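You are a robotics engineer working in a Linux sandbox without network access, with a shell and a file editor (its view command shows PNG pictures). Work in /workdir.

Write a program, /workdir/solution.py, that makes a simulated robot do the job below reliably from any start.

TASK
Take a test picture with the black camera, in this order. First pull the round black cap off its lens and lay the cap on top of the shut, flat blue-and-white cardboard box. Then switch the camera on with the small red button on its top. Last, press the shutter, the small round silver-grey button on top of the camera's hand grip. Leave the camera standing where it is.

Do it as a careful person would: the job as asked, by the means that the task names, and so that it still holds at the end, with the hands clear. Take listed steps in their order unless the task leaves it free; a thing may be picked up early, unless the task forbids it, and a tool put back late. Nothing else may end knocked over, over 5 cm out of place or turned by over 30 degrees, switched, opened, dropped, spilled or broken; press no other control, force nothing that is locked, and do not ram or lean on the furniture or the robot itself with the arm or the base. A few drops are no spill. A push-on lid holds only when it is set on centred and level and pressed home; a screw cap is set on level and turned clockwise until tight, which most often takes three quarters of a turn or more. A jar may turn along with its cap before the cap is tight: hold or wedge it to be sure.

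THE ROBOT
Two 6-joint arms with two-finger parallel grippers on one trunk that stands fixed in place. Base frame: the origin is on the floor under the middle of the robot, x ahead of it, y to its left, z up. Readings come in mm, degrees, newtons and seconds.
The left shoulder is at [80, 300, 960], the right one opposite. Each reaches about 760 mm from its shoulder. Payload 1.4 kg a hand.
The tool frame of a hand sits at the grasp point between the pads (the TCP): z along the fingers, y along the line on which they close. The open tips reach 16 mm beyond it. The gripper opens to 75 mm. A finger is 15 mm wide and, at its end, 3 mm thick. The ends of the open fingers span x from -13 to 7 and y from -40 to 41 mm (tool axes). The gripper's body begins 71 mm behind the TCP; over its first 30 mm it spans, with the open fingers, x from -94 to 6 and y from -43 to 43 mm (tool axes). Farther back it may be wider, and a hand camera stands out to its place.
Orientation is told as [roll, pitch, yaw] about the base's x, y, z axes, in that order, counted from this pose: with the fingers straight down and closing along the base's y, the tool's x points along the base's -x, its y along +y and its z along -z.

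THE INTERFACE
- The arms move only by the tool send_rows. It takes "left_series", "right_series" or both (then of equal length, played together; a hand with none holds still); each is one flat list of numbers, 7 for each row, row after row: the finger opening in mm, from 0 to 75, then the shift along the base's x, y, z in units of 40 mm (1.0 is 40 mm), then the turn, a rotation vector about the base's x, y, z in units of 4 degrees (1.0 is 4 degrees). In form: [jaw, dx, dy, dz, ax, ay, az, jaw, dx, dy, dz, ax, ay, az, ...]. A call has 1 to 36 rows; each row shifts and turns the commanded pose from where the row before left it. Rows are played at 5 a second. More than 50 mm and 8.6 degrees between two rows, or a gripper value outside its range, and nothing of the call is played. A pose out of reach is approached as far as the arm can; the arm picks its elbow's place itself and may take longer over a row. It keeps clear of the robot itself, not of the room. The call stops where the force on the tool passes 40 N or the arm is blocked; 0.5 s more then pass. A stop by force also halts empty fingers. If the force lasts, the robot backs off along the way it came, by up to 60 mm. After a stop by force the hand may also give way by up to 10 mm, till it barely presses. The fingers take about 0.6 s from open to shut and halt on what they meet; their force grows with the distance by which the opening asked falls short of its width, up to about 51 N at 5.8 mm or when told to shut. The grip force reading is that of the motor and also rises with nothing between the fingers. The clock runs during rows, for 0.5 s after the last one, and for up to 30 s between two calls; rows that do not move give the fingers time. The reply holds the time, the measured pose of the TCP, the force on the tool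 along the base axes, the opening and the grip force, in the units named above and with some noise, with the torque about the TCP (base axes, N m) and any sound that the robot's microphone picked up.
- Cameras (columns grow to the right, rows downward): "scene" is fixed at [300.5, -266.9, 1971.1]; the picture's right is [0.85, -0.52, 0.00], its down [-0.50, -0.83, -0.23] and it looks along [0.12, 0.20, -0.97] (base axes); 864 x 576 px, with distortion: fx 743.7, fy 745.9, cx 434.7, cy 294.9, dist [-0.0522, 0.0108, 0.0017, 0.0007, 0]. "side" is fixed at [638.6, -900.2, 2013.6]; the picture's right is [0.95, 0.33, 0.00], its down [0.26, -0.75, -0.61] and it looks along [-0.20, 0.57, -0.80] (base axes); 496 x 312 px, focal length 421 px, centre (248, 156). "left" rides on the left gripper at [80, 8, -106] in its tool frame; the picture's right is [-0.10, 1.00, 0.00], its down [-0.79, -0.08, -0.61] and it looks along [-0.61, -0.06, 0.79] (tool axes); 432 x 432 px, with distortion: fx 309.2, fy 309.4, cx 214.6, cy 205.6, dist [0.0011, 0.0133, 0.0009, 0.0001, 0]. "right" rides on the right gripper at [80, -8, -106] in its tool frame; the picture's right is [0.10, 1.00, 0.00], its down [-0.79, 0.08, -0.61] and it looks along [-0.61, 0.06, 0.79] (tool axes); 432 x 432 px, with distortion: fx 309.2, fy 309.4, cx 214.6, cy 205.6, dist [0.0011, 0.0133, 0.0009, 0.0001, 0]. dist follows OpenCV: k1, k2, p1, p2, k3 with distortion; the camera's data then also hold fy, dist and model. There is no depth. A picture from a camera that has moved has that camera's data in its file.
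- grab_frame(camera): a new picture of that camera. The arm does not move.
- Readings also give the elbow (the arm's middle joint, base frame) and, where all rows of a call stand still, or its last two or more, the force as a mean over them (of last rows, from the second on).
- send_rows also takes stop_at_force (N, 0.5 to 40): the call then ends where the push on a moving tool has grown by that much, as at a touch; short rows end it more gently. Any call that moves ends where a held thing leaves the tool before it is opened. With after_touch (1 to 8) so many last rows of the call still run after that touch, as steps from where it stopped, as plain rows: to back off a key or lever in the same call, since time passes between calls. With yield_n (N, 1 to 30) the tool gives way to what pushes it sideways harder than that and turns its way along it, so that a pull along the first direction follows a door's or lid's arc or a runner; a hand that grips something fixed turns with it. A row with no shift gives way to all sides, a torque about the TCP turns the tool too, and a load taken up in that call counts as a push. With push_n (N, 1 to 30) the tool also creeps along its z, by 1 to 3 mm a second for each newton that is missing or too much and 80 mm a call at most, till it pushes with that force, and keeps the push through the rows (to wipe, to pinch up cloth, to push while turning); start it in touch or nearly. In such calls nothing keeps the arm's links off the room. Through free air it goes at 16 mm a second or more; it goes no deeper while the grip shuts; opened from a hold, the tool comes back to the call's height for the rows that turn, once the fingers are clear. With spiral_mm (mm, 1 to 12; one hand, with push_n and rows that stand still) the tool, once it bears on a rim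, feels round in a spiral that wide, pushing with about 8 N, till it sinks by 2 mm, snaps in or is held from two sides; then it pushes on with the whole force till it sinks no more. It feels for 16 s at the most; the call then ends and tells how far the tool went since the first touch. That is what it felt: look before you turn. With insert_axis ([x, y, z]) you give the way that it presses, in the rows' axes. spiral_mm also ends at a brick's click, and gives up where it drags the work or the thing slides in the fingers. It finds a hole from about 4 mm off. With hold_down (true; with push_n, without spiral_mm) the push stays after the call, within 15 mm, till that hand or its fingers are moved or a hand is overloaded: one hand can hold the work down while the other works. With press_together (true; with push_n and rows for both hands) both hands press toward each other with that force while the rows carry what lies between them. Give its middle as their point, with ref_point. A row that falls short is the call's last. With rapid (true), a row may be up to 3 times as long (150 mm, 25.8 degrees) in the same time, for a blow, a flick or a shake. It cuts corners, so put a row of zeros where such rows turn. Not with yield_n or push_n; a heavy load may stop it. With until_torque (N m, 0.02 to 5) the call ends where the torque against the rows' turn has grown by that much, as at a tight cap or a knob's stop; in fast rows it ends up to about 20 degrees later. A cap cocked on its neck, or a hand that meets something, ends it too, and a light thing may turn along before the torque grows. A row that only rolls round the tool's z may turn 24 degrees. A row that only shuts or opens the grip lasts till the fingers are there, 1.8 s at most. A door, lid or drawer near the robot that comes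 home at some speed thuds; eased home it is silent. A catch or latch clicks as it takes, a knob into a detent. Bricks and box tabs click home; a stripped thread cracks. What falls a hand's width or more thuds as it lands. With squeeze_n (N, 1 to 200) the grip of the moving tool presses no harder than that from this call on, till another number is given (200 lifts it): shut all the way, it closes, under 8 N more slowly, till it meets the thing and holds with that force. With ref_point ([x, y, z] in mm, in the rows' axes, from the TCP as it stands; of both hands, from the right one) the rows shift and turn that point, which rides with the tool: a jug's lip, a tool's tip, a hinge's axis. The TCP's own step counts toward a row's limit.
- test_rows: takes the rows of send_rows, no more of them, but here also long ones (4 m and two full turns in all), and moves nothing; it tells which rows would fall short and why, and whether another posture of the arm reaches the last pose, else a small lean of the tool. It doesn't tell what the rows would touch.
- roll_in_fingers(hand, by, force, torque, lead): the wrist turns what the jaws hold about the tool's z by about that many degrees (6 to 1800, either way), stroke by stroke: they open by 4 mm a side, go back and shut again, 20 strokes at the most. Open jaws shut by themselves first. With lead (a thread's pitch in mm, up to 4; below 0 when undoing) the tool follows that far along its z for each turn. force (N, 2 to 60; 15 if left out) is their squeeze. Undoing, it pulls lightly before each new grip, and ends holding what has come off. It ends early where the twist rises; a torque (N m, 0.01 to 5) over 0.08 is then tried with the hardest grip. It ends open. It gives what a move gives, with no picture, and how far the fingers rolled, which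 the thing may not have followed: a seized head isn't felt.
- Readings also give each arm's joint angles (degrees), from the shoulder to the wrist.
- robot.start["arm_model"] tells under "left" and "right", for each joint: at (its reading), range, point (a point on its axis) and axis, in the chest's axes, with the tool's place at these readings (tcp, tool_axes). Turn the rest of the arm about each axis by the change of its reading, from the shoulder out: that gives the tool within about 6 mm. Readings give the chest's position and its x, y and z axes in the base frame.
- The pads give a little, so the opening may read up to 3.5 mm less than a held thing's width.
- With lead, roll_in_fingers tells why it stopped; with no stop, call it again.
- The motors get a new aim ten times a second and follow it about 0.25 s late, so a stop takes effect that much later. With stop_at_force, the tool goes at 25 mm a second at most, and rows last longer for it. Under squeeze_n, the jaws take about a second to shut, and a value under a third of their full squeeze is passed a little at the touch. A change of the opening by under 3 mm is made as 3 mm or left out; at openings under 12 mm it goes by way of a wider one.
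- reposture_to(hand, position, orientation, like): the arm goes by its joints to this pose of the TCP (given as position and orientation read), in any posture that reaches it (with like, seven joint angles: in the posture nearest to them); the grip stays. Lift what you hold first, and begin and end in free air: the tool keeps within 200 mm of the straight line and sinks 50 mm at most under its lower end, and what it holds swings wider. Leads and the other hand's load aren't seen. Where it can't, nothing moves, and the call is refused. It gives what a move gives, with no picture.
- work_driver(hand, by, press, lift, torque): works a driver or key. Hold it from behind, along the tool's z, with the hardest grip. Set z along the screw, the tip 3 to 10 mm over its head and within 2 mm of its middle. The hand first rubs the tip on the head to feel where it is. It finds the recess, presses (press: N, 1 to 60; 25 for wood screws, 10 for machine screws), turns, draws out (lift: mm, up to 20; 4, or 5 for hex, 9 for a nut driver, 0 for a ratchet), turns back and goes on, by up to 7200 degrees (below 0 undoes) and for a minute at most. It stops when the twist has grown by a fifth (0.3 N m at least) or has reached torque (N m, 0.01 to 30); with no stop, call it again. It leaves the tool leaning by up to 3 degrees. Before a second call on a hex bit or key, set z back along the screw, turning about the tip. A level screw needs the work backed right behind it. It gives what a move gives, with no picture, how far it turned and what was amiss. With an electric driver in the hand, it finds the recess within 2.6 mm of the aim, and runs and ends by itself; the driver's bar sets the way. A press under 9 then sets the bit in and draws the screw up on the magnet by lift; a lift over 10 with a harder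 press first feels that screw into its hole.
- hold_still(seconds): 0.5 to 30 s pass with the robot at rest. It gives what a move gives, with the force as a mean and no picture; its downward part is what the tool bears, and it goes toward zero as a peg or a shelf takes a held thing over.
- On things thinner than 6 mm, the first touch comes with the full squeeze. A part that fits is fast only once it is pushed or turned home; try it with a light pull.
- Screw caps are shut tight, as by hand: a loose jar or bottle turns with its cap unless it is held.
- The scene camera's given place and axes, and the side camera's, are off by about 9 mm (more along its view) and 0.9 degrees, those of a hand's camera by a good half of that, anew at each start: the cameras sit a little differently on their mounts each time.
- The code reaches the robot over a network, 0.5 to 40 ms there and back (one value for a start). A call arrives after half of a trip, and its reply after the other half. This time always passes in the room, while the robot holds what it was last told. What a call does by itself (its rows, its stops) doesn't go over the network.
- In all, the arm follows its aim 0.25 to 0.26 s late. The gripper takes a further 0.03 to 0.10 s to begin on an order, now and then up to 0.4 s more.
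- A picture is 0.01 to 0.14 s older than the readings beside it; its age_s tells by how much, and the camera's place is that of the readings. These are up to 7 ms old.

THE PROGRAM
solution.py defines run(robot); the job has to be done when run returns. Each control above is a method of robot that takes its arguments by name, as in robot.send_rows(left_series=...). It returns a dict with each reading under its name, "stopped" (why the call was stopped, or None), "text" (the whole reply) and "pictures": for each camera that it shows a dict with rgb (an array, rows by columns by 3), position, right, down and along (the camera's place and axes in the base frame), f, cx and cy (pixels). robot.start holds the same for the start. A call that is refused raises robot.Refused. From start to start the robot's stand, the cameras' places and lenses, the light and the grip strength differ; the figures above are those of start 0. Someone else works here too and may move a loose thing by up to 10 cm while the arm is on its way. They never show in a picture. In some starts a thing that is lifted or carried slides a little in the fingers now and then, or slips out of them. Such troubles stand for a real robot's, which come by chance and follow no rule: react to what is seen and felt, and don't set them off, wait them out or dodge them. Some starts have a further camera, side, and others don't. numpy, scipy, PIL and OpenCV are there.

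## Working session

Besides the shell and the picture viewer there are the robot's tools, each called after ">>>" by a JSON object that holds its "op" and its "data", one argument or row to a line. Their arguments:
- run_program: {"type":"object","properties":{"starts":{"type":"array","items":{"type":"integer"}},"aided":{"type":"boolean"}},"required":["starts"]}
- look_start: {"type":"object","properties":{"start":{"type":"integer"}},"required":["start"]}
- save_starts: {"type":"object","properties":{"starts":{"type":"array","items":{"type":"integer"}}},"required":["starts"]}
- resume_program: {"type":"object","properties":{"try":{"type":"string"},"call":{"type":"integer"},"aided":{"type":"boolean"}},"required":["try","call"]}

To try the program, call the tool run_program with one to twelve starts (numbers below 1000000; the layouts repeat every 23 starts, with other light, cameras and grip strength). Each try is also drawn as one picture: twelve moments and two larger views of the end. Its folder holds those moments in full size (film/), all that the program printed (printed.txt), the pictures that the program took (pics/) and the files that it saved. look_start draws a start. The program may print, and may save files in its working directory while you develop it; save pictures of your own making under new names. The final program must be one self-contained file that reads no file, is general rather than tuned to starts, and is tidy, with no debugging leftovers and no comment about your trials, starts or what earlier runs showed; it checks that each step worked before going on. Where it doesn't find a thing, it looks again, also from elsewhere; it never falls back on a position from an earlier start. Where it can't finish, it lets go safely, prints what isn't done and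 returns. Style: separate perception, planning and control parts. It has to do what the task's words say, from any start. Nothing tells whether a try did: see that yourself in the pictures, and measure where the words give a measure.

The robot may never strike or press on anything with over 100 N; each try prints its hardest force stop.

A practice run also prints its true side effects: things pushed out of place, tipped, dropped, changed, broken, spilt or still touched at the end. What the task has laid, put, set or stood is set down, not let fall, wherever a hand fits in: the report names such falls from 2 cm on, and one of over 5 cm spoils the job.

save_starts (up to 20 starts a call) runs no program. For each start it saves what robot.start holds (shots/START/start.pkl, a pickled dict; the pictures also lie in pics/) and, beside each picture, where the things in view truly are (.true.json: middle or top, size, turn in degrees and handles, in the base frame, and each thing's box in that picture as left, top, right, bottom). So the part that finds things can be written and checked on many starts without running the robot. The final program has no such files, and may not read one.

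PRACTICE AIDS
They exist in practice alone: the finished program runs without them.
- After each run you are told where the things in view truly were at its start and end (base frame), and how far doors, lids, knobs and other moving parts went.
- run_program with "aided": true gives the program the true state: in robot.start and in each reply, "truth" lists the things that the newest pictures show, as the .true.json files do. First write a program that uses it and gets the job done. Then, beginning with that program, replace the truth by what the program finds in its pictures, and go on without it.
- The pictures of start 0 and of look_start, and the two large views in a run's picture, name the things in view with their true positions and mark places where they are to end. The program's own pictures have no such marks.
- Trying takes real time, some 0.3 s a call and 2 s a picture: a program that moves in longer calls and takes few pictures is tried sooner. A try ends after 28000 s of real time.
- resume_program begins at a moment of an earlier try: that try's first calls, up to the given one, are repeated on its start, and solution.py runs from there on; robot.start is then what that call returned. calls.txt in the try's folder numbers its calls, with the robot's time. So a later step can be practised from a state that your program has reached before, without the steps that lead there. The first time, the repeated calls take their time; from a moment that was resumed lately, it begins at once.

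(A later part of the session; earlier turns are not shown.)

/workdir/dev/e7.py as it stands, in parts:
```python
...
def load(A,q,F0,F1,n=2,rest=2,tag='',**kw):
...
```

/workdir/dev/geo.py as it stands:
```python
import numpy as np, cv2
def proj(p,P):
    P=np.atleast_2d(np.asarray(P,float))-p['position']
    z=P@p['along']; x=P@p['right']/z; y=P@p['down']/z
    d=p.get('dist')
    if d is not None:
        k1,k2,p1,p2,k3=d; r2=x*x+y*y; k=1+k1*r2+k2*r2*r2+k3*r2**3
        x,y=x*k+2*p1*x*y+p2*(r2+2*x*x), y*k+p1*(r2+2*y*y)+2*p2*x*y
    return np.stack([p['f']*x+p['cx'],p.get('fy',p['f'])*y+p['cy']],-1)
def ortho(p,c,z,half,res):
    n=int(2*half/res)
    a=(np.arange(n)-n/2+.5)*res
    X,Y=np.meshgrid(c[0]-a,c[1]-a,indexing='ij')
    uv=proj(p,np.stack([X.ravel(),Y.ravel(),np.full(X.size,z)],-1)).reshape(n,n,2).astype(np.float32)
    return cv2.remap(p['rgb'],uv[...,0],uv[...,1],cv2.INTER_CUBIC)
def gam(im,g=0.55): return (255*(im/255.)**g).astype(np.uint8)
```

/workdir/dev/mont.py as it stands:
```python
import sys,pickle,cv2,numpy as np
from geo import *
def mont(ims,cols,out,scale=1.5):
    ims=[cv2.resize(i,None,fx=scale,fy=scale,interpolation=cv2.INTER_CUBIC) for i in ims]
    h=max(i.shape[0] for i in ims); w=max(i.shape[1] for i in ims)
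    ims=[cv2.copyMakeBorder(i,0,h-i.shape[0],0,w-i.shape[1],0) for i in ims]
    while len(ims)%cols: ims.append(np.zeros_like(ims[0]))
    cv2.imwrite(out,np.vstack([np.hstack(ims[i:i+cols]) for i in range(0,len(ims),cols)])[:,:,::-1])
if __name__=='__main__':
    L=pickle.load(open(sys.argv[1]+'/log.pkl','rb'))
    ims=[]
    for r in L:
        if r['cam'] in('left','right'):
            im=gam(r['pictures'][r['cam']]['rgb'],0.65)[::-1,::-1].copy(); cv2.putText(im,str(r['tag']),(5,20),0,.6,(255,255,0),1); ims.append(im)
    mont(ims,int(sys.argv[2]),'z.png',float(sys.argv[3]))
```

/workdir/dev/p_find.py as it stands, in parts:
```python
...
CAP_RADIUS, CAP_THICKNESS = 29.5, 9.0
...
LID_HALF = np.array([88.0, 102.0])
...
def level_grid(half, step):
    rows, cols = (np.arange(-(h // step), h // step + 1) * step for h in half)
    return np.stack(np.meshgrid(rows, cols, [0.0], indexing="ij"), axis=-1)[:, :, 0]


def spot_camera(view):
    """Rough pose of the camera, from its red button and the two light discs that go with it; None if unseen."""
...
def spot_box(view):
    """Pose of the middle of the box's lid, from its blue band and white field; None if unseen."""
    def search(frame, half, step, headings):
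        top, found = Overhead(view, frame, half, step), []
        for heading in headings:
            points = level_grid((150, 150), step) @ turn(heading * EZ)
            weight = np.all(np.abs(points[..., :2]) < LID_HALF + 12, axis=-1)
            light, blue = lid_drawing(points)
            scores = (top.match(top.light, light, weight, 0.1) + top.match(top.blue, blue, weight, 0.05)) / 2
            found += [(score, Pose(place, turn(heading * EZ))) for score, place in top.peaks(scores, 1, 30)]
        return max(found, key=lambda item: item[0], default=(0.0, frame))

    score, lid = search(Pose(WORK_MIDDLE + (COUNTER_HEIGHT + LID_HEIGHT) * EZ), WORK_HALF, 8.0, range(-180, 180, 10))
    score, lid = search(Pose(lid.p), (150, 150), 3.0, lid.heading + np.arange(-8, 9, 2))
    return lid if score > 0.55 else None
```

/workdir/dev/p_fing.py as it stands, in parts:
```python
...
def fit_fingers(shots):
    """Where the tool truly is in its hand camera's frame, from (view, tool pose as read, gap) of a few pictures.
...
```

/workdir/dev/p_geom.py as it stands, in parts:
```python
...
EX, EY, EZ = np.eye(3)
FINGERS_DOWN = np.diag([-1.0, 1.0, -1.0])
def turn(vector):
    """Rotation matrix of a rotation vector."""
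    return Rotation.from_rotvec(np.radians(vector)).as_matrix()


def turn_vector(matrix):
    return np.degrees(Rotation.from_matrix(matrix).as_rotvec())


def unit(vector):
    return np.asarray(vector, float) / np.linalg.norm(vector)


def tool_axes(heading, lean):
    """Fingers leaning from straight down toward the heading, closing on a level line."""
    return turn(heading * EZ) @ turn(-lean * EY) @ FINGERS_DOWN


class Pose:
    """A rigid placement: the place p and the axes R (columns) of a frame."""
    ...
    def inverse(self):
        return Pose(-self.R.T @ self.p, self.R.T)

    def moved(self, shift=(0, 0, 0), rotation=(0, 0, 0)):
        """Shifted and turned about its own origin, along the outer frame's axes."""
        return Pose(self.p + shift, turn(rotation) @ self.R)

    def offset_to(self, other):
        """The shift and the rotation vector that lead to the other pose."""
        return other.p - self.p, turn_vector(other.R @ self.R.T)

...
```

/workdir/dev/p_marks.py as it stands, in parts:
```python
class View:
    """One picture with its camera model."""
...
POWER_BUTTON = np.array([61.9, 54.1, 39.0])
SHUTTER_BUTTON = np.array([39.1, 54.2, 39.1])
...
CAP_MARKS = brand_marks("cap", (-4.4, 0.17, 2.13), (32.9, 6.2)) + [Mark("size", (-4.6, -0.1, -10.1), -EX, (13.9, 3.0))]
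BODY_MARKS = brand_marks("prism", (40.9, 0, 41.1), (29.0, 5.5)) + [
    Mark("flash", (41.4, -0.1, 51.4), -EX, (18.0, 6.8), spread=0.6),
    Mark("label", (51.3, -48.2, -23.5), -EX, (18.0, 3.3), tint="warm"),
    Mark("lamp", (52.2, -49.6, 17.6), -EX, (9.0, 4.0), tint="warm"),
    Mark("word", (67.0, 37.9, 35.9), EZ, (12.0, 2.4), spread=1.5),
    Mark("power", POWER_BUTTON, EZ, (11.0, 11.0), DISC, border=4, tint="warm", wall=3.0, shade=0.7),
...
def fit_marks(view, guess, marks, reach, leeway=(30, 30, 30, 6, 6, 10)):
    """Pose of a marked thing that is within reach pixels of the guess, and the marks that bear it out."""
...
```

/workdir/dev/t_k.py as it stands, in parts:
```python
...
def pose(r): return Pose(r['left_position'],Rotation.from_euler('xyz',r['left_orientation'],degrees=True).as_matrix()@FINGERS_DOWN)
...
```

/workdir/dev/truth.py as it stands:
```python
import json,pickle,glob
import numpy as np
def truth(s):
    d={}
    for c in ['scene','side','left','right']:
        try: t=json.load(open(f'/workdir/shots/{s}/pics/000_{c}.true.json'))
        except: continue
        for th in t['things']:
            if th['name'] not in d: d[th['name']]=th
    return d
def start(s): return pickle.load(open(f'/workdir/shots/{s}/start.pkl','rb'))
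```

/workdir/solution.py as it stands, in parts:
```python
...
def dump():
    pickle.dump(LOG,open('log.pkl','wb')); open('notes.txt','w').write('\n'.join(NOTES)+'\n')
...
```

```bash
cd /workdir/dev; sed -i 's/return lid if score > 0.55/return lid if score > 0.66/' p_find.py
cat > p_kin.py <<'EOF'


# =============================================================================
# Planning
# =============================================================================

class Kinematics:
    """An arm's joints as the robot describes them, for telling what is within reach and how the arm gives."""

    STIFFNESS = np.array([80, 80, 80, 10, 10, 10])  # N m per radian
    ELBOW_LEAST = 22.0

    def __init__(self, start, hand):
        model = start["arm_model"][hand]
        chest = Pose(start["chest position"], np.array(start["chest axes"]).T)
        self.used = [i for i, (low, high) in enumerate(model["range"]) if high > low]
        self.home, self.limits = np.array(model["at"])[self.used], np.array(model["range"])[self.used]
        self.points = chest(np.array(model["point"])[self.used])
        self.axes = np.array([chest.R @ unit(model["axis"][i]) for i in self.used])
        self.tool = chest @ Pose(model["tcp"], Rotation.from_matrix(np.array(model["tool_axes"]).T).as_matrix())

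    def forward(self, joints):
        """The tool's pose and its change per degree of each joint."""
        link, points, axes = Pose(), [], []
        for point, axis, R in zip(self.points, self.axes, turn(self.axes * (joints - self.home)[:, None])):
            points.append(link(point))
            axes.append(link.R @ axis)
            link = link @ Pose(point - R @ point, R)
        tool = link @ self.tool
        return tool, np.hstack([np.radians(np.cross(axes, tool.p - np.array(points))), axes]).T

    def solve(self, goal, joints=None, margin=3.0):
        """Joint angles near the given ones that reach the goal with the margin to spare, or None."""
        joints = self.home if joints is None else joints
        low, high = self.limits[:, 0] + margin, self.limits[:, 1] - margin
        low[2] = max(low[2], self.ELBOW_LEAST)
        scale = np.array([1, 1, 1, 3, 3, 3])
        for _ in range(25):
            tool, jacobian = self.forward(joints)
            miss = np.concatenate(tool.offset_to(goal)) * scale
            if np.linalg.norm(miss) < 0.3 and np.all((low <= joints) & (joints <= high)):
                return joints
            jacobian = jacobian * scale[:, None]
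            step = np.linalg.solve(jacobian.T @ jacobian + 0.02 * np.eye(len(joints)), jacobian.T @ miss)
            joints, before = np.clip(joints + step * min(1, 35 / (np.abs(step).max() + 1e-9)), low, high), joints
            if np.abs(joints - before).max() < 0.01:
                break
        return None

    def reaches(self, *goals):
        return all(self.solve(goal) is not None for goal in goals)

    def sweep(self, start, goal, count=10):
        """Poses on the way from one pose to another when all joints turn evenly."""
        first, last = self.solve(start, margin=0), self.solve(goal, margin=0)
        if first is None or last is None:
            return [goal]
        return [self.forward(first + (last - first) * k / count)[0] for k in range(1, count)] + [goal]

    def pressing(self, joints, force):
        """Where the soft arm has to aim so that it stays at these joints with its fingertip bearing down that hard."""
        tool, jacobian = self.forward(joints)
        push = -force * EZ
        torques = np.degrees(jacobian[:3]).T @ push / 1000 + jacobian[3:].T @ np.cross(tool.R @ FINGERTIP / 1000, push)
        return self.forward(joints + np.degrees(torques / self.STIFFNESS))[0]
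EOF
cat > p_plan.py <<'EOF'


FINGERTIP = np.array([6.5, 0.0, 16.0])  # the corner of the shut fingers that touches first when they lean forward
PAD_END = np.array([-1.0, 0.0, 15.5])
PRISM_TOP = np.array([66.0, 0.0, 58.0])
SIDE = {"left": 1, "right": -1}
CARRY_HEIGHT = 150.0  # of the cap's middle over the lens: it clears tall mugs


def tool_at(place, point, heading, lean):
    """The tool's pose that has one of its points at the place."""
    axes = tool_axes(heading, lean)
    return Pose(place - axes @ point, axes)


def raised(hand):
    return Pose([290, SIDE[hand] * 300, 1000], tool_axes(0, 0))


def lookout(hand):
    return Pose([330, SIDE[hand] * 250, 1090], tool_axes(0, 45))


# Leaning no further than this, the hand camera stays above the counter.
CAP_GRASP = tool_at(np.array([2.0, 0, 0]), PAD_END, 0, 62)


def plan_touch(kinematics, camera, place, headings):
    """The steepest pose, in the camera's frame, in which the fingertip can come down on a place of the camera."""
    for lean in (38, 44, 50, 56):
        for heading in headings:
            touch = tool_at(place, FINGERTIP, heading, lean)
            if kinematics.reaches(camera @ touch, camera @ touch.moved((12, 10, 30))):
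                return touch
    raise Trouble("the camera is out of reach")


def plan_set_down(kinematics, lid, cap_in_tool):
    """The tool's pose that has the held cap lying well inside the lid, as flat as the arm's reach allows."""
    toward_arm = unit((kinematics.points[0] - lid.p) * [1, 1, 0])
    spots = lid(level_grid(LID_HALF - CAP_RADIUS - 20, 12.0).reshape(-1, 3))
    spots = sorted(spots, key=lambda spot: np.linalg.norm(spot - lid.p - 25 * toward_arm))
    outward = np.degrees(np.arctan2(-toward_arm[1], -toward_arm[0]))
    for tilt in (0, 15, 30):
        height = CAP_THICKNESS / 2 + CAP_RADIUS * np.sin(np.radians(tilt))
        for spot in spots[:20]:
            for heading in outward - np.arange(120, 50, -8):
                axes = turn(tilt * np.cross(EZ, toward_arm)) @ turn(heading * EZ) @ turn(90 * EY)
                tool = Pose(spot + height * EZ, axes) @ cap_in_tool.inverse()
                if kinematics.reaches(tool.moved(30 * EZ), tool.moved(-15 * EZ)):
                    return tool
    raise Trouble("the box is out of reach")
EOF
cat > p_ctrl.py <<'EOF'


# =============================================================================
# Control
# =============================================================================

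class Trouble(Exception):
    """A step did not work."""


class Arm:
    """One arm: its readings, its motions and its hand camera."""

    def __init__(self, robot, hand, sounds):
        self.robot, self.hand, self.sounds = robot, hand, sounds
        self.kinematics = Kinematics(robot.start, hand)
        self.jaw, self.mount_fix = 75.0, Pose()
        self.force, self.braced_at = 0.0, None
        self.read(robot.start)
        self.finger_shots = [(View(robot.start["pictures"][hand]), self.pose, self.gap)]

    def read(self, reply):
        angles = Rotation.from_euler("xyz", reply[f"{self.hand}_orientation"], degrees=True)
        self.pose = Pose(reply[f"{self.hand}_position"], angles.as_matrix() @ FINGERS_DOWN)
        self.joints = np.array(reply[f"{self.hand}_joint angles"])[self.kinematics.used]
        self.gap = reply[f"{self.hand}_finger_gap"]

    def play(self, poses, step, rest, **options):
        """Changes the arm's aim by the steps between the poses, then lets it settle for some rows."""
        rows = []
        for start, end in zip(poses, poses[1:]):
            shift, rotation = start.offset_to(end)
            count = int(np.ceil(max(np.linalg.norm(shift) / step, np.linalg.norm(rotation) / 6, 1)))
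            rows += [[self.jaw, *(shift / count / 40), *(rotation / count / 4)]] * count
        rows += [[self.jaw, 0, 0, 0, 0, 0, 0]] * rest
        for first in range(0, len(rows), 36):
            series = [float(value) for row in rows[first:first + 36] for value in row]
            reply = self.robot.send_rows(**{f"{self.hand}_series": series}, **options)
            self.read(reply)
            self.sounds.append(str(reply.get("heard")))
            if reply["stopped"]:
                raise Trouble(f"the {self.hand} arm was stopped: {reply['stopped']}")

    def move(self, *goals, step=25.0):
        self.play([self.pose, *goals], step, rest=2)

    def shift(self, by, step=25.0):
        self.move(self.pose.moved(by), step=step)

    def set_jaw(self, opening, **options):
        self.jaw = opening
        self.play([], 1.0, rest=6, **options)

    def bear_down(self, force):
        """Presses the fingertip straight down with about that many newtons; 0 takes the load off."""
        if self.force == 0:
            self.braced_at = self.joints
        forces = np.linspace(self.force, force, 2 + int(abs(force - self.force) / 2))
        self.force = force
        self.play([self.kinematics.pressing(self.braced_at, f) for f in forces], 25.0, rest=2)

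    def picture(self):
        reply = self.robot.grab_frame(camera=self.hand)
        self.sounds.append(str(reply.get("heard")))
        return reply["pictures"][self.hand]

    def look(self):
        return View(self.picture(), self.mount_fix)

    def calibrate(self):
        """Finds the open fingers in the hand camera's picture, so that what it sees is measured from them."""
        self.finger_shots = self.finger_shots[-2:] + [(View(self.picture()), self.pose, self.gap)]
        self.mount_fix, share = fit_fingers(self.finger_shots)
        return share > 0.4


class Job:
    def __init__(self, robot):
        self.robot, self.sounds = robot, []
        self.left, self.right = Arm(robot, "left", self.sounds), Arm(robot, "right", self.sounds)
        self.marks = CAP_MARKS + BODY_MARKS

    def overview(self, name="scene"):
        return View(self.robot.grab_frame(camera=name)["pictures"][name])

    def heard(self, sound, since):
        return any(sound in item for item in self.sounds[since:])

    def see_camera(self, arm, guess, reach=25):
        camera, found = fit_marks(arm.look(), guess, self.marks, reach)
        if len(found) < 4:
            raise Trouble("the camera is not where it was")
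        return camera

    def home_in(self, arm, camera, target, run_up, tolerance):
        """Brings the tool to a pose in the camera's frame, always over the same run-up, so that friction acts alike."""
        arm.move(camera @ target.moved(1.5 * np.array(run_up)))
        camera = self.see_camera(arm, camera, 45)
        arm.move(camera @ target.moved(0.6 * np.array(run_up)), step=6)
        camera = self.see_camera(arm, camera)
        arm.move(camera @ target, step=5)
        for _ in range(5):
            camera = self.see_camera(arm, camera)
            if np.linalg.norm(arm.pose.p - camera(target.p)) < tolerance:
                return camera
            arm.move(camera @ target.moved(run_up), camera @ target, step=5)
        raise Trouble("the hand does not settle at its place")

    def touch(self, place, headings, tolerance):
        arm = self.left
        target = plan_touch(arm.kinematics, self.camera, place, headings)
        arm.jaw = 0.0
        arm.move(self.camera @ tool_at(place + (-35, 30, 55), FINGERTIP, headings[0], 42))
        self.camera = self.see_camera(arm, self.camera, 70)
        self.camera = self.home_in(arm, self.camera, target, (9, 7, 18), tolerance)

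    def lift_finger(self):
        self.left.bear_down(0)
        self.left.shift(45 * EZ, step=12)

    def pull_cap(self):
        arm = self.right
        camera = self.camera
        arm.move(camera @ tool_at(np.array([-70, -60, 85]), PAD_END, 0, 52), camera @ CAP_GRASP.moved((-60, 0, 15)))
        arm.calibrate()
        camera = self.see_camera(arm, camera, 70)
        camera = self.home_in(arm, camera, CAP_GRASP, (-20, 0, 0), 1.5)
        arm.set_jaw(0, squeeze_n=25)
        if abs(arm.gap - 2 * CAP_RADIUS) > 4:
            raise Trouble("the fingers missed the cap")
        since = len(self.sounds)
        for _ in range(8):
            arm.shift(camera.R @ (-5, 0, 0.8), step=2.5)
            if self.heard("pop", since):
                break
        arm.shift(camera.R @ (-20, 0, 12), step=8)
        return camera

    def set_down(self, camera):
        arm = self.right
        cap, found = fit_marks(arm.look(), arm.pose @ CAP_GRASP.inverse(), CAP_MARKS, 25, (3, 3, 3, 6, 6, 6))
        cap_in_tool = arm.pose.inverse() @ cap
        arm.move(camera @ CAP_GRASP.moved((-30, 0, CARRY_HEIGHT)))
        lid = spot_box(self.overview())
        lid = lid.moved(camera.p - self.sighted.p)
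        goal = plan_set_down(arm.kinematics, lid, cap_in_tool)
        over = Pose([goal.p[0] - 40, goal.p[1], arm.pose.p[2]], tool_axes(-30, 45))
        arm.move(over)
        arm.move(*arm.kinematics.sweep(over, goal.moved(30 * EZ)), step=20)
        arm.move(goal.moved(20 * EZ), step=5)
        lag = 0.0
        for _ in range(12):
            before = arm.pose.p[2]
            arm.shift(-6 * EZ, step=3)
            lag = max(0.0, lag + 6 - (before - arm.pose.p[2]))
            if lag > 12:
                break
        arm.look()
        arm.shift(0.7 * lag * EZ, step=5)
        arm.set_jaw(75)
        arm.look()
        arm.move(goal.moved(35 * EZ), step=8)
        arm.look()
        arm.move(*arm.kinematics.sweep(arm.pose, over), lookout("right"))
        self.overview()

    def press(self, button):
        arm = self.left
        self.touch(button + (1.3, -0.7, 2.0), (-28, -38, -18), 2.0)
        since = len(self.sounds)
        for force in (2.5, 4, 5.5, 7):
            clicked = self.heard("click", since)
            arm.bear_down(force)
            if clicked:
                break
        arm.look()
        self.lift_finger()
        return self.heard("click", since)

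    def carry_out(self):
        for arm in (self.left, self.right):
            arm.move(raised(arm.hand), lookout(arm.hand))
            arm.calibrate()
        self.camera = self.sighted = spot_camera(self.overview())
        self.touch(PRISM_TOP + 2 * EZ, (-58, -50), 3.0)
        self.left.bear_down(9)
        self.left.look()
        camera = self.pull_cap()
        self.left.look()
        self.lift_finger()
        self.left.move(lookout("left"))
        self.marks = BODY_MARKS
        self.set_down(camera)
        print(self.press(POWER_BUTTON), self.press(SHUTTER_BUTTON))
        self.left.look()
        self.left.move(lookout("left"))
        self.overview("side")


def run(robot):
    Job(robot).carry_out()
EOF
cat > d_wrap.py <<'EOF'


import pickle, traceback, sys
np.set_printoptions(precision=1, suppress=True, linewidth=200)
_run = run
def run(robot):
    LOG=[]; NOTES=[]
    def note(*a): NOTES.append(' '.join(str(x) for x in a))
    def where():
        return '/'.join(f.name for f in traceback.extract_stack()[:-2] if f.name not in('run','<module>','play','carry_out','picture','send_rows','grab_frame','<lambda>','attempt') and 'solution' in f.filename)
    def tr(r):
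        return [(t['name'].split()[-1],t['centre'],t.get('yaw'),t.get('tilt')) for t in r.get('truth',[]) if t['name'] in('lens cap','camera','camera box')]
    class W:
        start=robot.start; Refused=robot.Refused; n=0
        def __getattr__(s,k): return getattr(robot,k)
        def send_rows(s,**kw):
            r=robot.send_rows(**kw); W.n+=1; h='left' if 'left_series' in kw else 'right'
            note(W.n,h[0],where(),'t',r['time_s'],'at',np.array(r[h+'_position']),'F',np.array(r[h+'_wrist_force']),'gap',r[h+'_finger_gap'],'q',np.array(r[h+'_joint angles']).round()[[0,1,3,4,5,6]],r['stopped'] or '',r.get('heard') or '')
            W.last=r; return r
        def grab_frame(s,camera):
            r=robot.grab_frame(camera=camera); W.n+=1
            LOG.append(dict(r,cam=camera,tag=f'{W.n} '+where().split('/')[0],n=W.n,reading={k:v for k,v in getattr(W,'last',robot.start).items() if k not in('pictures','truth','arm_model')})); note(W.n,'  pic',camera,where(),r.get('heard') or '',tr(r) or ''); return r
    def traced(name,show):
        f=globals()[name]
        def g(*a,**k):
            out=f(*a,**k); note('     ',name,show(out,a)); return out
        globals()[name]=g
    P=lambda p:None if p is None else (p.p,turn_vector(p.R))
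    traced('fit_marks',lambda o,a:(P(o[0]),len(o[1]))); traced('fit_fingers',lambda o,a:(o[0].p,round(o[1],2)))
    for n in ('spot_camera','spot_box','plan_set_down','spot_cap'):
        if n in globals(): traced(n,lambda o,a:P(o))
    globals()['note']=note
    try: _run(W())
    finally:
        pickle.dump(LOG,open('log.pkl','wb')); open('notes.txt','w').write('\n'.join(NOTES).replace('array','')+'\n')
EOF
cat > mk.sh <<'EOF'
cd /workdir/dev; cat p_geom.py p_marks.py p_fing.py p_find.py p_kin.py p_plan.py p_ctrl.py $1 > ../solution.py; python3 -m py_compile ../solution.py
EOF
cat > t_plan.py <<'EOF'
exec(''.join(open(f).read() for f in('p_geom.py','p_marks.py','p_find.py','p_kin.py','p_plan.py','p_ctrl.py')))
from truth import *
import time
np.set_printoptions(precision=0,suppress=True,linewidth=200)
st=start(0); kin=Kinematics(st,'right'); kl=Kinematics(st,'left')
for name,box in(('A',(494,-364)),('C',(544,-414)),('B',(544,-464)),('B+',(560,-484)),('B++',(544,-540))):
    t0=time.time(); lid=Pose([*box,940],turn(-14*EZ))
    g=plan_set_down(kin,lid,CAP_GRASP.inverse()); cap=g@CAP_GRASP.inverse()
    print(name,lid.inverse()(cap.p),cap.R[:,0]*100,kin.solve(g),round(time.time()-t0,1))
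    over=Pose([g.p[0]-40,g.p[1],1093],tool_axes(-30,45)); print('  over',kin.solve(over))
    print('  ',[(p.p-g.p).round().astype(int).tolist() for p in kin.sweep(over,g.moved(30*EZ))])
for c in((385,38),(435,-12),(435,-62),(455,-85)):
    cam=Pose([*c,940])
    for pl,hs in((PRISM_TOP,(-58,-50)),(POWER_BUTTON,(-28,-38,-18))):
        t=plan_touch(kl,cam,pl,hs); print(c,kl.solve(cam@t),np.degrees(np.arccos(-t.R[2,2])).round(),kl.solve(cam@tool_at(pl+(-35,30,55),FINGERTIP,hs[0],42)))
EOF
sh mk.sh d_wrap.py; python3 t_plan.py
```

```text
A [-24.   0.   4.] [  -0.   -0. -100.] [-25.  20.  95.  57.  63. 105.] 0.0
  over [ -4.  -4.  91.  51. 108.  19.]
   [[-35, 5, 119], [-31, 9, 103], [-27, 13, 89], [-24, 16, 77], [-20, 18, 67], [-16, 18, 58], [-12, 16, 50], [-8, 13, 43], [-4, 7, 37], [0, 0, 30]]
C [-24.  -0.   4.] [  -0.   -0. -100.] [-28.  33.  77.  62.  63. 107.] 0.0
  over [-12.   8.  79.  50. 103.  13.]
   [[-35, 5, 119], [-31, 10, 104], [-27, 14, 91], [-23, 17, 80], [-19, 19, 70], [-15, 19, 61], [-11, 17, 53], [-7, 13, 45], [-3, 7, 38], [0, 0, 30]]
B [-24.   0.   4.] [  -0.   -0. -100.] [-33.  36.  71.  64.  63. 108.] 0.0
  over [-19.  11.  76.  49.  98.   8.]
   [[-36, 6, 120], [-31, 11, 105], [-27, 15, 93], [-23, 18, 82], [-19, 20, 72], [-15, 19, 63], [-10, 17, 55], [-6, 13, 47], [-3, 8, 39], [0, 0, 30]]
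B+ [-24.  -0.   4.] [  -0.   -0. -100.] [-34.  42.  62.  68.  63. 108.] 0.0
  over [-21.  16.  70.  50.  96.   6.]
   [[-36, 6, 120], [-31, 11, 106], [-27, 15, 93], [-23, 18, 82], [-18, 20, 73], [-14, 20, 64], [-10, 17, 56], [-6, 13, 48], [-3, 7, 39], [0, 0, 30]]
B++ [-24.   0.   4.] [  -0.   -0. -100.] [-40.  45.  57.  70.  63. 108.] 0.0
  over [-30.  18.  67.  50.  90.   0.]
   [[-36, 6, 121], [-31, 11, 107], [-27, 16, 95], [-22, 19, 84], [-18, 21, 75], [-13, 20, 67], [-9, 18, 58], [-5, 14, 50], [-2, 8, 40], [0, 0, 30]]
(385, 38) [ 30.  21.  77.  48.  73. -23.] 38.0 [ 27.   9.  81.  52.  70. -24.]
(385, 38) [28. 11. 95. 37. 90.  0.] 38.0 [26. -2. 98. 42. 89. -1.]
(435, -12) [ 33.  38.  51.  54.  80. -14.] 38.0 [ 30.  25.  60.  57.  72. -21.]
(435, -12) [31. 26. 74. 42. 92.  2.] 38.0 [30. 13. 81. 44. 91.  1.]
(435, -62) [ 36.  40.  50.  48.  75. -16.] 44.0 [ 36.  34.  47.  60.  75. -17.]
(435, -62) [36. 34. 62. 46. 95.  7.] 38.0 [36. 20. 73. 46. 95.  6.]
(455, -85) [ 36.  42.  51.  39.  73. -15.] 50.0 None
(455, -85) [37. 44. 46. 53. 96.  7.] 38.0 [37. 27. 62. 49. 96.  7.]
```

>>> {"op": "run_program", "data": {
  "starts": [0,1,2],
  "aided": true
}}

```text
start 0: the program crashed; ended at 13 s after 9 calls; force stops 0; side effects: none; picture: runs/011_start0/film.png
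truly, at the start (base frame, mm): lens focus ring middle [407.0, 38.0, 937.0], turned to 0.0 degrees (shut 0.0, open 90.0); camera box middle [494.0, -364.0, 918.0], turned -104.0 degrees; camera power button middle [447.0, 92.0, 973.0], slid to -0.0 (shut 0.0, open 2.0); shutter button middle [424.0, 92.0, 973.0], slid to -0.0 (shut 0.0, open 2.0); washer power button middle [327.0, -326.0, 768.0], slid to -0.0 (shut 0.0, open 2.0); start button middle [327.0, -289.0, 756.0], slid to -0.0 (shut 0.0, open 2.0); rinse button middle [327.0, -246.0, 754.0], slid to -0.0 (shut 0.0, open 2.0); program dial middle [319.0, -411.0, 771.0], turned to 0.0 degrees (shut 0.0, open 324.0); soak button middle [327.0, -209.0, 754.0], slid to -0.0 (shut 0.0, open 2.0); hot button middle [327.0, -172.0, 754.0], slid to -0.0 (shut 0.0, open 2.0); latte mug middle [421.0, -157.0, 964.0], turned 166.0 degrees; camera box lid middle [494.0, -364.0, 939.0], turned to -0.0 degrees (shut 0.0, open 150.0); lens cap middle [385.0, 38.0, 937.0], turned -90.0 degrees; camera battery middle [474.0, 89.0, 962.0], turned -90.0 degrees; tea mug middle [491.0, -102.0, 954.0], turned 167.0 degrees; camera middle [451.0, 40.0, 948.0], turned -90.0 degrees
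truly, at the end (base frame, mm): lens focus ring middle [407.0, 38.0, 937.0], turned to 0.0 degrees (shut 0.0, open 90.0); camera box middle [494.0, -364.0, 918.0], turned -104.0 degrees; camera power button middle [447.0, 92.0, 973.0], slid to -0.0 (shut 0.0, open 2.0); shutter button middle [424.0, 92.0, 973.0], slid to -0.0 (shut 0.0, open 2.0); mode dial middle [462.0, -4.0, 978.0], turned to 0.0 degrees (shut 0.0, open 200.0); camera battery middle [474.0, 89.0, 962.0], turned -90.0 degrees; camera middle [451.0, 40.0, 948.0], turned -90.0 degrees; lens cap middle [385.0, 38.0, 937.0], turned -90.0 degrees; tea mug middle [491.0, -102.0, 954.0], turned 167.0 degrees; latte mug middle [421.0, -157.0, 964.0], turned 166.0 degrees; tumbler middle [620.0, 110.0, 946.0], turned -90.0 degrees; camera box lid middle [494.0, -364.0, 939.0], turned to -0.0 degrees (shut 0.0, open 150.0); soap drawer middle [392.0, 4.0, 791.0], slid to 0.0 (shut 0.0, open 190.0); drink bottle middle [750.0, -72.0, 1018.0], turned -70.0 degrees; bottle cap middle [750.0, -72.0, 1122.0], turned -70.0 degrees; fryer timer dial middle [656.0, -304.0, 1192.0], turned to 0.0 degrees (shut 0.0, open 300.0)
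truly, parts that move: lens focus ring turns from 0 (shut) to 90 (open) degrees: 0 at the start, 0 to 0 on the way, 0 at the end; camera power button slides from 0 (shut) to 2 (open) mm: -0 at the start, -0 to -0 on the way, -0 at the end; shutter button slides from 0 (shut) to 2 (open) mm: -0 at the start, -0 to -0 on the way, -0 at the end; washer power button slides from 0 (shut) to 2 (open) mm: -0 at the start, -0 to -0 on the way, -0 at the end; start button slides from 0 (shut) to 2 (open) mm: -0 at the start, -0 to -0 on the way, -0 at the end; rinse button slides from 0 (shut) to 2 (open) mm: -0 at the start, -0 to -0 on the way, -0 at the end; program dial turns from 0 (shut) to 324 (open) degrees: 0 at the start, 0 to 0 on the way, 0 at the end; soak button slides from 0 (shut) to 2 (open) mm: -0 at the start, -0 to -0 on the way, -0 at the end
Traceback (most recent call last):
  File "solution.py", line 780, in run
    try: _run(W())
         ~~~~^^^^^
  File "solution.py", line 747, in run
    Job(robot).carry_out()
    ~~~~~~~~~~~~~~~~~~~~^^
  File "solution.py", line 731, in carry_out
    self.touch(PRISM_TOP + 2 * EZ, (-58, -50), 3.0)
    ~~~~~~~~~~^^^^^^^^^^^^^^^^^^^^^^^^^^^^^^^^^^^^^
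  File "solution.py", line 661, in touch
    self.camera = self.home_in(arm, self.camera, target, (9, 7, 18), tolerance)
                  ~~~~~~~~~~~~^^^^^^^^^^^^^^^^^^^^^^^^^^^^^^^^^^^^^^^^^^^^^^^^^
  File "solution.py", line 644, in home_in
    camera = self.see_camera(arm, camera, 45)
  File "solution.py", line 638, in see_camera
    raise Trouble("the camera is not where it was")
<run_path>.Trouble: the camera is not where it was

start 1: the program crashed; ended at 14 s after 9 calls; force stops 0; side effects: none; picture: runs/011_start1/film.png
truly, at the start (base frame, mm): lens focus ring middle [457.0, -62.0, 937.0], turned to 0.0 degrees (shut 0.0, open 90.0); camera box middle [544.0, -464.0, 918.0], turned -104.0 degrees; shutter button middle [474.0, -8.0, 973.0], slid to -0.0 (shut 0.0, open 2.0); soak button middle [377.0, -309.0, 754.0], slid to -0.0 (shut 0.0, open 2.0); hot button middle [377.0, -272.0, 754.0], slid to -0.0 (shut 0.0, open 2.0); rinse button middle [377.0, -346.0, 754.0], slid to -0.0 (shut 0.0, open 2.0); start button middle [377.0, -389.0, 756.0], slid to -0.0 (shut 0.0, open 2.0); washer power button middle [377.0, -426.0, 768.0], slid to -0.0 (shut 0.0, open 2.0); latte mug middle [471.0, -257.0, 964.0], turned 166.0 degrees; program dial middle [369.0, -511.0, 771.0], turned to 0.0 degrees (shut 0.0, open 324.0); soap drawer middle [442.0, -96.0, 791.0], slid to 0.0 (shut 0.0, open 190.0); tea mug middle [541.0, -202.0, 954.0], turned 167.0 degrees; lens cap middle [435.0, -62.0, 937.0], turned -90.0 degrees; camera box lid middle [544.0, -464.0, 939.0], turned to -0.0 degrees (shut 0.0, open 150.0); mode dial middle [512.0, -104.0, 978.0], turned to 0.0 degrees (shut 0.0, open 200.0); camera middle [501.0, -60.0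, 948.0], turned -90.0 degrees
truly, at the end (base frame, mm): lens focus ring middle [457.0, -62.0, 937.0], turned to 0.0 degrees (shut 0.0, open 90.0); camera box middle [544.0, -464.0, 918.0], turned -104.0 degrees; camera power button middle [497.0, -8.0, 973.0], slid to -0.0 (shut 0.0, open 2.0); shutter button middle [474.0, -8.0, 973.0], slid to -0.0 (shut 0.0, open 2.0); mode dial middle [512.0, -104.0, 978.0], turned to 0.0 degrees (shut 0.0, open 200.0); camera battery middle [524.0, -11.0, 962.0], turned -90.0 degrees; camera middle [501.0, -60.0, 948.0], turned -90.0 degrees; lens cap middle [435.0, -62.0, 937.0], turned -90.0 degrees; tea mug middle [541.0, -202.0, 954.0], turned 167.0 degrees; latte mug middle [471.0, -257.0, 964.0], turned 166.0 degrees; tumbler middle [670.0, 10.0, 946.0], turned -90.0 degrees; soap drawer middle [442.0, -96.0, 791.0], slid to 0.0 (shut 0.0, open 190.0); drink bottle middle [800.0, -172.0, 1018.0], turned -70.0 degrees; bottle cap middle [800.0, -172.0, 1122.0], turned -70.0 degrees; camera box lid middle [544.0, -464.0, 939.0], turned to -0.0 degrees (shut 0.0, open 150.0); left heat dial middle [712.0, -296.0, 1192.0], turned to 0.0 degrees (shut 0.0, open 300.0)
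truly, parts that move: lens focus ring turns from 0 (shut) to 90 (open) degrees: 0 at the start, 0 to 0 on the way, 0 at the end; shutter button slides from 0 (shut) to 2 (open) mm: -0 at the start, -0 to -0 on the way, -0 at the end; soak button slides from 0 (shut) to 2 (open) mm: -0 at the start, -0 to -0 on the way, -0 at the end; hot button slides from 0 (shut) to 2 (open) mm: -0 at the start, -0 to -0 on the way, -0 at the end; rinse button slides from 0 (shut) to 2 (open) mm: -0 at the start, -0 to -0 on the way, -0 at the end; start button slides from 0 (shut) to 2 (open) mm: -0 at the start, -0 to -0 on the way, -0 at the end; washer power button slides from 0 (shut) to 2 (open) mm: -0 at the start, -0 to -0 on the way, -0 at the end; program dial turns from 0 (shut) to 324 (open) degrees: 0 at the start, 0 to 0 on the way, 0 at the end
Traceback (most recent call last):
  File "solution.py", line 780, in run
    try: _run(W())
         ~~~~^^^^^
  File "solution.py", line 747, in run
    Job(robot).carry_out()
    ~~~~~~~~~~~~~~~~~~~~^^
  File "solution.py", line 731, in carry_out
    self.touch(PRISM_TOP + 2 * EZ, (-58, -50), 3.0)
    ~~~~~~~~~~^^^^^^^^^^^^^^^^^^^^^^^^^^^^^^^^^^^^^
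  File "solution.py", line 661, in touch
    self.camera = self.home_in(arm, self.camera, target, (9, 7, 18), tolerance)
                  ~~~~~~~~~~~~^^^^^^^^^^^^^^^^^^^^^^^^^^^^^^^^^^^^^^^^^^^^^^^^^
  File "solution.py", line 644, in home_in
    camera = self.see_camera(arm, camera, 45)
  File "solution.py", line 638, in see_camera
    raise Trouble("the camera is not where it was")
<run_path>.Trouble: the camera is not where it was

start 2: the program crashed; ended at 14 s after 9 calls; force stops 0; side effects: none; picture: runs/011_start2/film.png
truly, at the start (base frame, mm): lens focus ring middle [457.0, -12.0, 937.0], turned to 0.0 degrees (shut 0.0, open 90.0); camera box middle [544.0, -414.0, 918.0], turned -104.0 degrees; camera power button middle [497.0, 42.0, 973.0], slid to -0.0 (shut 0.0, open 2.0); shutter button middle [474.0, 42.0, 973.0], slid to -0.0 (shut 0.0, open 2.0); rinse button middle [377.0, -296.0, 754.0], slid to -0.0 (shut 0.0, open 2.0); start button middle [377.0, -339.0, 756.0], slid to -0.0 (shut 0.0, open 2.0); soak button middle [377.0, -259.0, 754.0], slid to -0.0 (shut 0.0, open 2.0); hot button middle [377.0, -222.0, 754.0], slid to -0.0 (shut 0.0, open 2.0); program dial middle [369.0, -461.0, 771.0], turned to 0.0 degrees (shut 0.0, open 324.0); latte mug middle [471.0, -207.0, 964.0], turned 166.0 degrees; camera box lid middle [544.0, -414.0, 939.0], turned to -0.0 degrees (shut 0.0, open 150.0); tea mug middle [541.0, -152.0, 954.0], turned 167.0 degrees; soap drawer middle [442.0, -46.0, 791.0], slid to 0.0 (shut 0.0, open 190.0); lens cap middle [435.0, -12.0, 937.0], turned -90.0 degrees; mode dial middle [512.0, -54.0, 978.0], turned to 0.0 degrees (shut 0.0, open 200.0); camera battery middle [524.0, 39.0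, 962.0], turned -90.0 degrees
truly, at the end (base frame, mm): lens focus ring middle [457.0, -12.0, 937.0], turned to 0.0 degrees (shut 0.0, open 90.0); camera box middle [544.0, -414.0, 918.0], turned -104.0 degrees; camera power button middle [497.0, 42.0, 973.0], slid to -0.0 (shut 0.0, open 2.0); mode dial middle [512.0, -54.0, 978.0], turned to 0.0 degrees (shut 0.0, open 200.0); camera battery middle [524.0, 39.0, 962.0], turned -90.0 degrees; camera middle [501.0, -10.0, 948.0], turned -90.0 degrees; lens cap middle [435.0, -12.0, 937.0], turned -90.0 degrees; tea mug middle [541.0, -152.0, 954.0], turned 167.0 degrees; tumbler middle [670.0, 60.0, 946.0], turned -90.0 degrees; latte mug middle [471.0, -207.0, 964.0], turned 166.0 degrees; soap drawer middle [442.0, -46.0, 791.0], slid to 0.0 (shut 0.0, open 190.0); drink bottle middle [800.0, -122.0, 1018.0], turned -70.0 degrees; camera box lid middle [544.0, -414.0, 939.0], turned to -0.0 degrees (shut 0.0, open 150.0); bottle cap middle [800.0, -122.0, 1122.0], turned -70.0 degrees; left heat dial middle [712.0, -246.0, 1192.0], turned to 0.0 degrees (shut 0.0, open 300.0); cereal bowl middle [840.0, 45.0, 934.0], turned -90.0 degrees
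truly, parts that move: lens focus ring turns from 0 (shut) to 90 (open) degrees: 0 at the start, 0 to 0 on the way, 0 at the end; camera power button slides from 0 (shut) to 2 (open) mm: -0 at the start, -0 to -0 on the way, -0 at the end; shutter button slides from 0 (shut) to 2 (open) mm: -0 at the start, -0 to -0 on the way, -0 at the end; rinse button slides from 0 (shut) to 2 (open) mm: -0 at the start, -0 to -0 on the way, -0 at the end; start button slides from 0 (shut) to 2 (open) mm: -0 at the start, -0 to -0 on the way, -0 at the end; soak button slides from 0 (shut) to 2 (open) mm: -0 at the start, -0 to -0 on the way, -0 at the end; hot button slides from 0 (shut) to 2 (open) mm: -0 at the start, -0 to -0 on the way, -0 at the end; program dial turns from 0 (shut) to 324 (open) degrees: 0 at the start, 0 to 0 on the way, 0 at the end
Traceback (most recent call last):
  File "solution.py", line 780, in run
    try: _run(W())
         ~~~~^^^^^
  File "solution.py", line 747, in run
    Job(robot).carry_out()
    ~~~~~~~~~~~~~~~~~~~~^^
  File "solution.py", line 731, in carry_out
    self.touch(PRISM_TOP + 2 * EZ, (-58, -50), 3.0)
    ~~~~~~~~~~^^^^^^^^^^^^^^^^^^^^^^^^^^^^^^^^^^^^^
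  File "solution.py", line 661, in touch
    self.camera = self.home_in(arm, self.camera, target, (9, 7, 18), tolerance)
                  ~~~~~~~~~~~~^^^^^^^^^^^^^^^^^^^^^^^^^^^^^^^^^^^^^^^^^^^^^^^^^
  File "solution.py", line 644, in home_in
    camera = self.see_camera(arm, camera, 45)
  File "solution.py", line 638, in see_camera
    raise Trouble("the camera is not where it was")
<run_path>.Trouble: the camera is not where it was
```

```bash
cd /workdir/dev; cut -c1-170 ../runs/011_start2/notes.txt; python3 - <<'EOF'
import pickle
from mont import *
ims=[]
for s in (0,1,2):
    L=pickle.load(open(f'../runs/011_start{s}/log.pkl','rb'))
    ims+=[gam(r['pictures']['left']['rgb'],.65)[::-1,::-1] for r in L[-2:]]
mont(ims,3,'z.png',1)
EOF
```

```text
1 l move t 3.6 at [ 329.4  251.  1089.8] F [2.1 0.9 2.6] gap 74.9 q [ 15. -26. 108.  55. 100.  10.]  
2   pic left calibrate  [('box', [544.0, -414.0, 918.0], -104.0, 0), ('cap', [435.0, -12.0, 937.0], -90.0, 90)]
      fit_fingers (([ 1.9, -0.2, -2.5]), np.float64(0.92))
3 r move t 7.2 at [ 329.  -250.9 1090.4] F [ 1.1 -0.5  0.8] gap 74.9 q [ 15. -26. 107.  55. 100.  11.]  
4   pic right calibrate  [('box', [544.0, -414.0, 918.0], -104.0, 0), ('cap', [435.0, -12.0, 937.0], -90.0, 90), ('camera', [501.0, -10.0, 948.0], -90.0, 0)]
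      fit_fingers (([3.5, 3. , 0.9]), np.float64(0.59))
5   pic scene overview  [('box', [544.0, -414.0, 918.0], -104.0, 0), ('cap', [435.0, -12.0, 937.0], -90.0, 90), ('camera', [501.0, -10.0, 948.0], -90.0, 0)]
      spot_camera (([423.1, -13.6, 937. ]), ([0., 0., 0.]))
6 l touch/move t 11.7 at [ 451.6   23.9 1069.3] F [-5.4  3.1 -4.1] gap 0.0 q [ 31.  22.  65.  54.  73. -20.]  
7   pic left touch/see_camera/look  [('box', [544.0, -414.0, 918.0], -104.0, 0), ('cap', [435.0, -12.0, 937.0], -90.0, 90), ('camera', [501.0, -10.0, 948.0], -90.0, 0)]
      fit_marks ((([440.5, -22.2, 943.7]), ([-1.2, -4.5, -0.8])), 8)
8 l touch/home_in/move t 13.5 at [ 509.8   -8.2 1055.8] F [-6.7  4.8 -3.7] gap 0.0 q [ 31.  43.  34.  64.  74. -23.]  
9   pic left touch/home_in/see_camera/look  [('box', [544.0, -414.0, 918.0], -104.0, 0), ('camera', [501.0, -10.0, 948.0], -90.0, 0), ('cap', [435.0, -12.0, 937.0], -90.0
      fit_marks ((([439.4, -15. , 945.7]), ([ 0.3, -4.3, -1.1])), 3)
```

View /workdir/dev/z.png

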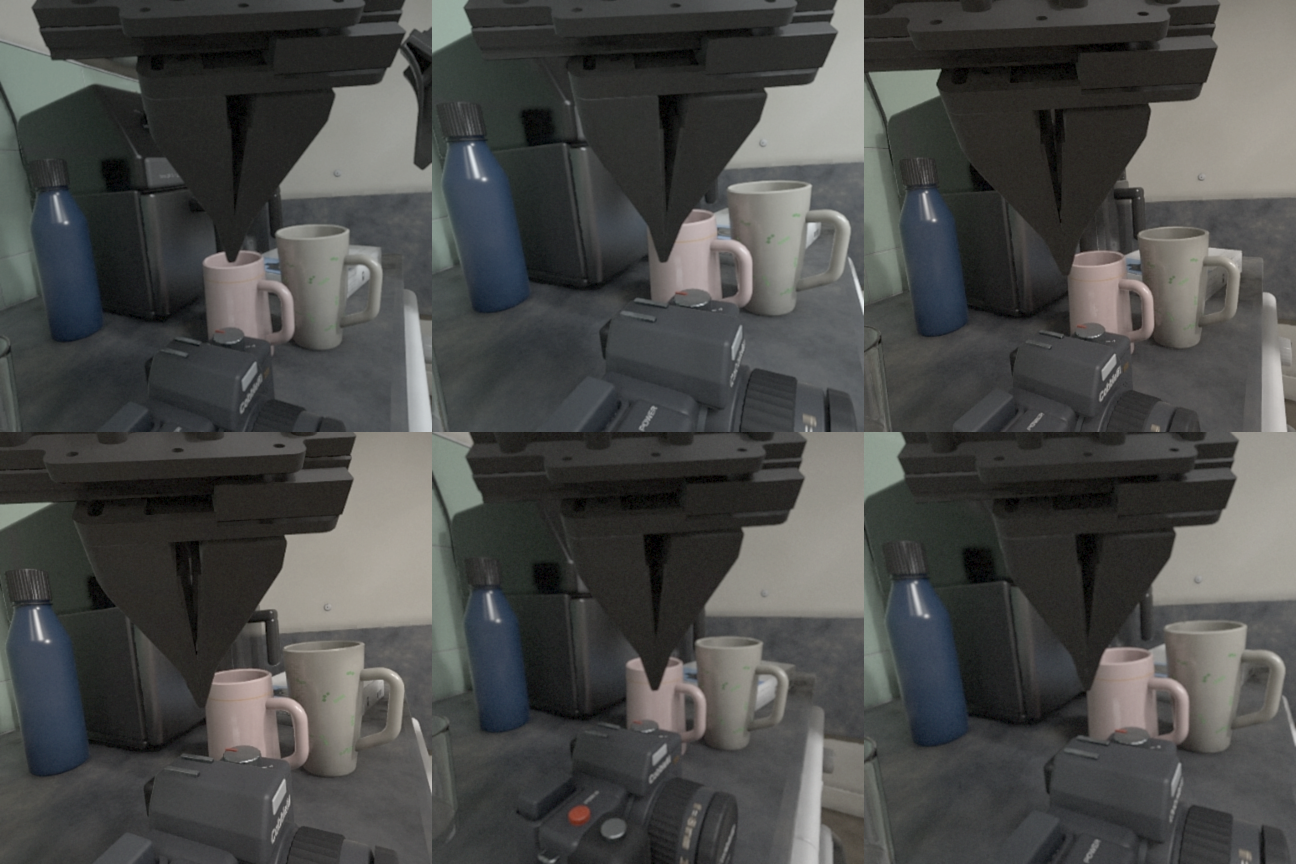

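```bash
cd /workdir/dev; python3 - <<'EOF'
s=open('p_ctrl.py').read()
s=s.replace('''        self.camera = self.home_in(arm, self.camera, target, (9, 7, 18), tolerance)
''','''        self.camera = self.home_in(arm, self.camera, target, (9, 7, 18), tolerance)

    def hold_camera(self):
        arm = self.left
        target = plan_touch(arm.kinematics, self.camera, PRISM_TOP, (-52,))
        arm.jaw = 0.0
        arm.move(self.camera @ target.moved((-45, 55, 45)))
        self.camera = self.see_camera(arm, self.camera, 70)
        arm.move(self.camera @ target.moved((-20, 25, 18)), step=12)
        self.camera = self.see_camera(arm, self.camera)
        arm.move(self.camera @ target.moved((4, 4, 20)), self.camera @ target.moved((0, 0, 8)), step=6)
        arm.move(self.camera @ target, step=4)
        self.dbg()
        arm.bear_down(9)
        self.dbg()

    def dbg(self):
        c, f = fit_marks(self.left.look(), self.camera, self.marks, 20)
        note("      tip", c.inverse()(self.left.pose(FINGERTIP)), len(f))
''')
s=s.replace('''        self.touch(PRISM_TOP + 2 * EZ, (-58, -50), 3.0)
        self.left.bear_down(9)
        self.left.look()
''','''        self.hold_camera()
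''')
s=s.replace("        arm.look()\n        self.lift_finger()","        self.dbg()\n        self.lift_finger()")
open('p_ctrl.py','w').write(s)
s=open('d_wrap.py').read()
s=s.replace("    try: _run(W())\n","    try: _run(W())\n    except Exception as e: print('EXC',repr(e),traceback.extract_tb(e.__traceback__)[-1][1:3]); note(traceback.format_exc())\n")
open('d_wrap.py','w').write(s)
EOF
sh mk.sh d_wrap.py
```

```text
(no output)
```

>>> {"op": "run_program", "data": {
  "starts": [2],
  "aided": true
}}

```text
start 2: the program ran to its end; ended at 61 s after 43 calls; force stops 0; side effects: camera tipped; camera on the floor; camera/cap on the floor; camera was pushed out of place; picture: runs/012_start2/film.png
truly, at the start (base frame, mm): lens focus ring middle [457.0, -12.0, 937.0], turned to 0.0 degrees (shut 0.0, open 90.0); camera box middle [544.0, -414.0, 918.0], turned -104.0 degrees; camera power button middle [497.0, 42.0, 973.0], slid to -0.0 (shut 0.0, open 2.0); shutter button middle [474.0, 42.0, 973.0], slid to -0.0 (shut 0.0, open 2.0); rinse button middle [377.0, -296.0, 754.0], slid to -0.0 (shut 0.0, open 2.0); start button middle [377.0, -339.0, 756.0], slid to -0.0 (shut 0.0, open 2.0); soak button middle [377.0, -259.0, 754.0], slid to -0.0 (shut 0.0, open 2.0); hot button middle [377.0, -222.0, 754.0], slid to -0.0 (shut 0.0, open 2.0); program dial middle [369.0, -461.0, 771.0], turned to 0.0 degrees (shut 0.0, open 324.0); latte mug middle [471.0, -207.0, 964.0], turned 166.0 degrees; camera box lid middle [544.0, -414.0, 939.0], turned to -0.0 degrees (shut 0.0, open 150.0); tea mug middle [541.0, -152.0, 954.0], turned 167.0 degrees; soap drawer middle [442.0, -46.0, 791.0], slid to 0.0 (shut 0.0, open 190.0);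 lens cap middle [435.0, -12.0, 937.0], turned -90.0 degrees; mode dial middle [512.0, -54.0, 978.0], turned to 0.0 degrees (shut 0.0, open 200.0); camera battery middle [524.0, 39.0, 962.0], turned -90.0 degrees
truly, at the end (base frame, mm): lens focus ring middle [229.0, 27.0, 404.0], turned to 11.8 degrees (shut 0.0, open 90.0); camera box middle [544.0, -414.0, 918.0], turned -104.0 degrees; camera power button middle [197.0, 43.0, 471.0], slid to -0.0 (shut 0.0, open 2.0); shutter button middle [187.0, 48.0, 451.0], slid to -0.0 (shut 0.0, open 2.0); latte mug middle [471.0, -207.0, 964.0], turned 166.0 degrees; tea mug middle [541.0, -152.0, 954.0], turned 167.0 degrees; soap drawer middle [442.0, -46.0, 791.0], slid to -0.0 (shut 0.0, open 190.0); tumbler middle [670.0, 60.0, 946.0], turned -90.0 degrees; left heat dial middle [712.0, -246.0, 1192.0], turned to 0.0 degrees (shut 0.0, open 300.0); bottle cap middle [800.0, -122.0, 1122.0], turned -70.0 degrees; drink bottle middle [800.0, -122.0, 1018.0], turned -70.0 degrees
truly, parts that move: lens focus ring turns from 0 (shut) to 90 (open) degrees: 0 at the start, 0 to 11.8 on the way, 11.8 at the end; camera power button slides from 0 (shut) to 2 (open) mm: -0 at the start, -0 to -0 on the way, -0 at the end; shutter button slides from 0 (shut) to 2 (open) mm: -0 at the start, -0 to -0 on the way, -0 at the end; rinse button slides from 0 (shut) to 2 (open) mm: -0 at the start, -0 to -0 on the way, -0 at the end; start button slides from 0 (shut) to 2 (open) mm: -0 at the start, -0 to -0 on the way, -0 at the end; soak button slides from 0 (shut) to 2 (open) mm: -0 at the start, -0 to -0 on the way, -0 at the end; hot button slides from 0 (shut) to 2 (open) mm: -0 at the start, -0 to -0 on the way, -0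 at the end; program dial turns from 0 (shut) to 324 (open) degrees: 0 at the start, 0 to 0 on the way, 0 at the end
EXC Trouble('the right arm was stopped: stopped in row 5 (right hand): the held thing left the tool; the commanded pose is now the measured one') (588, 'play')
```

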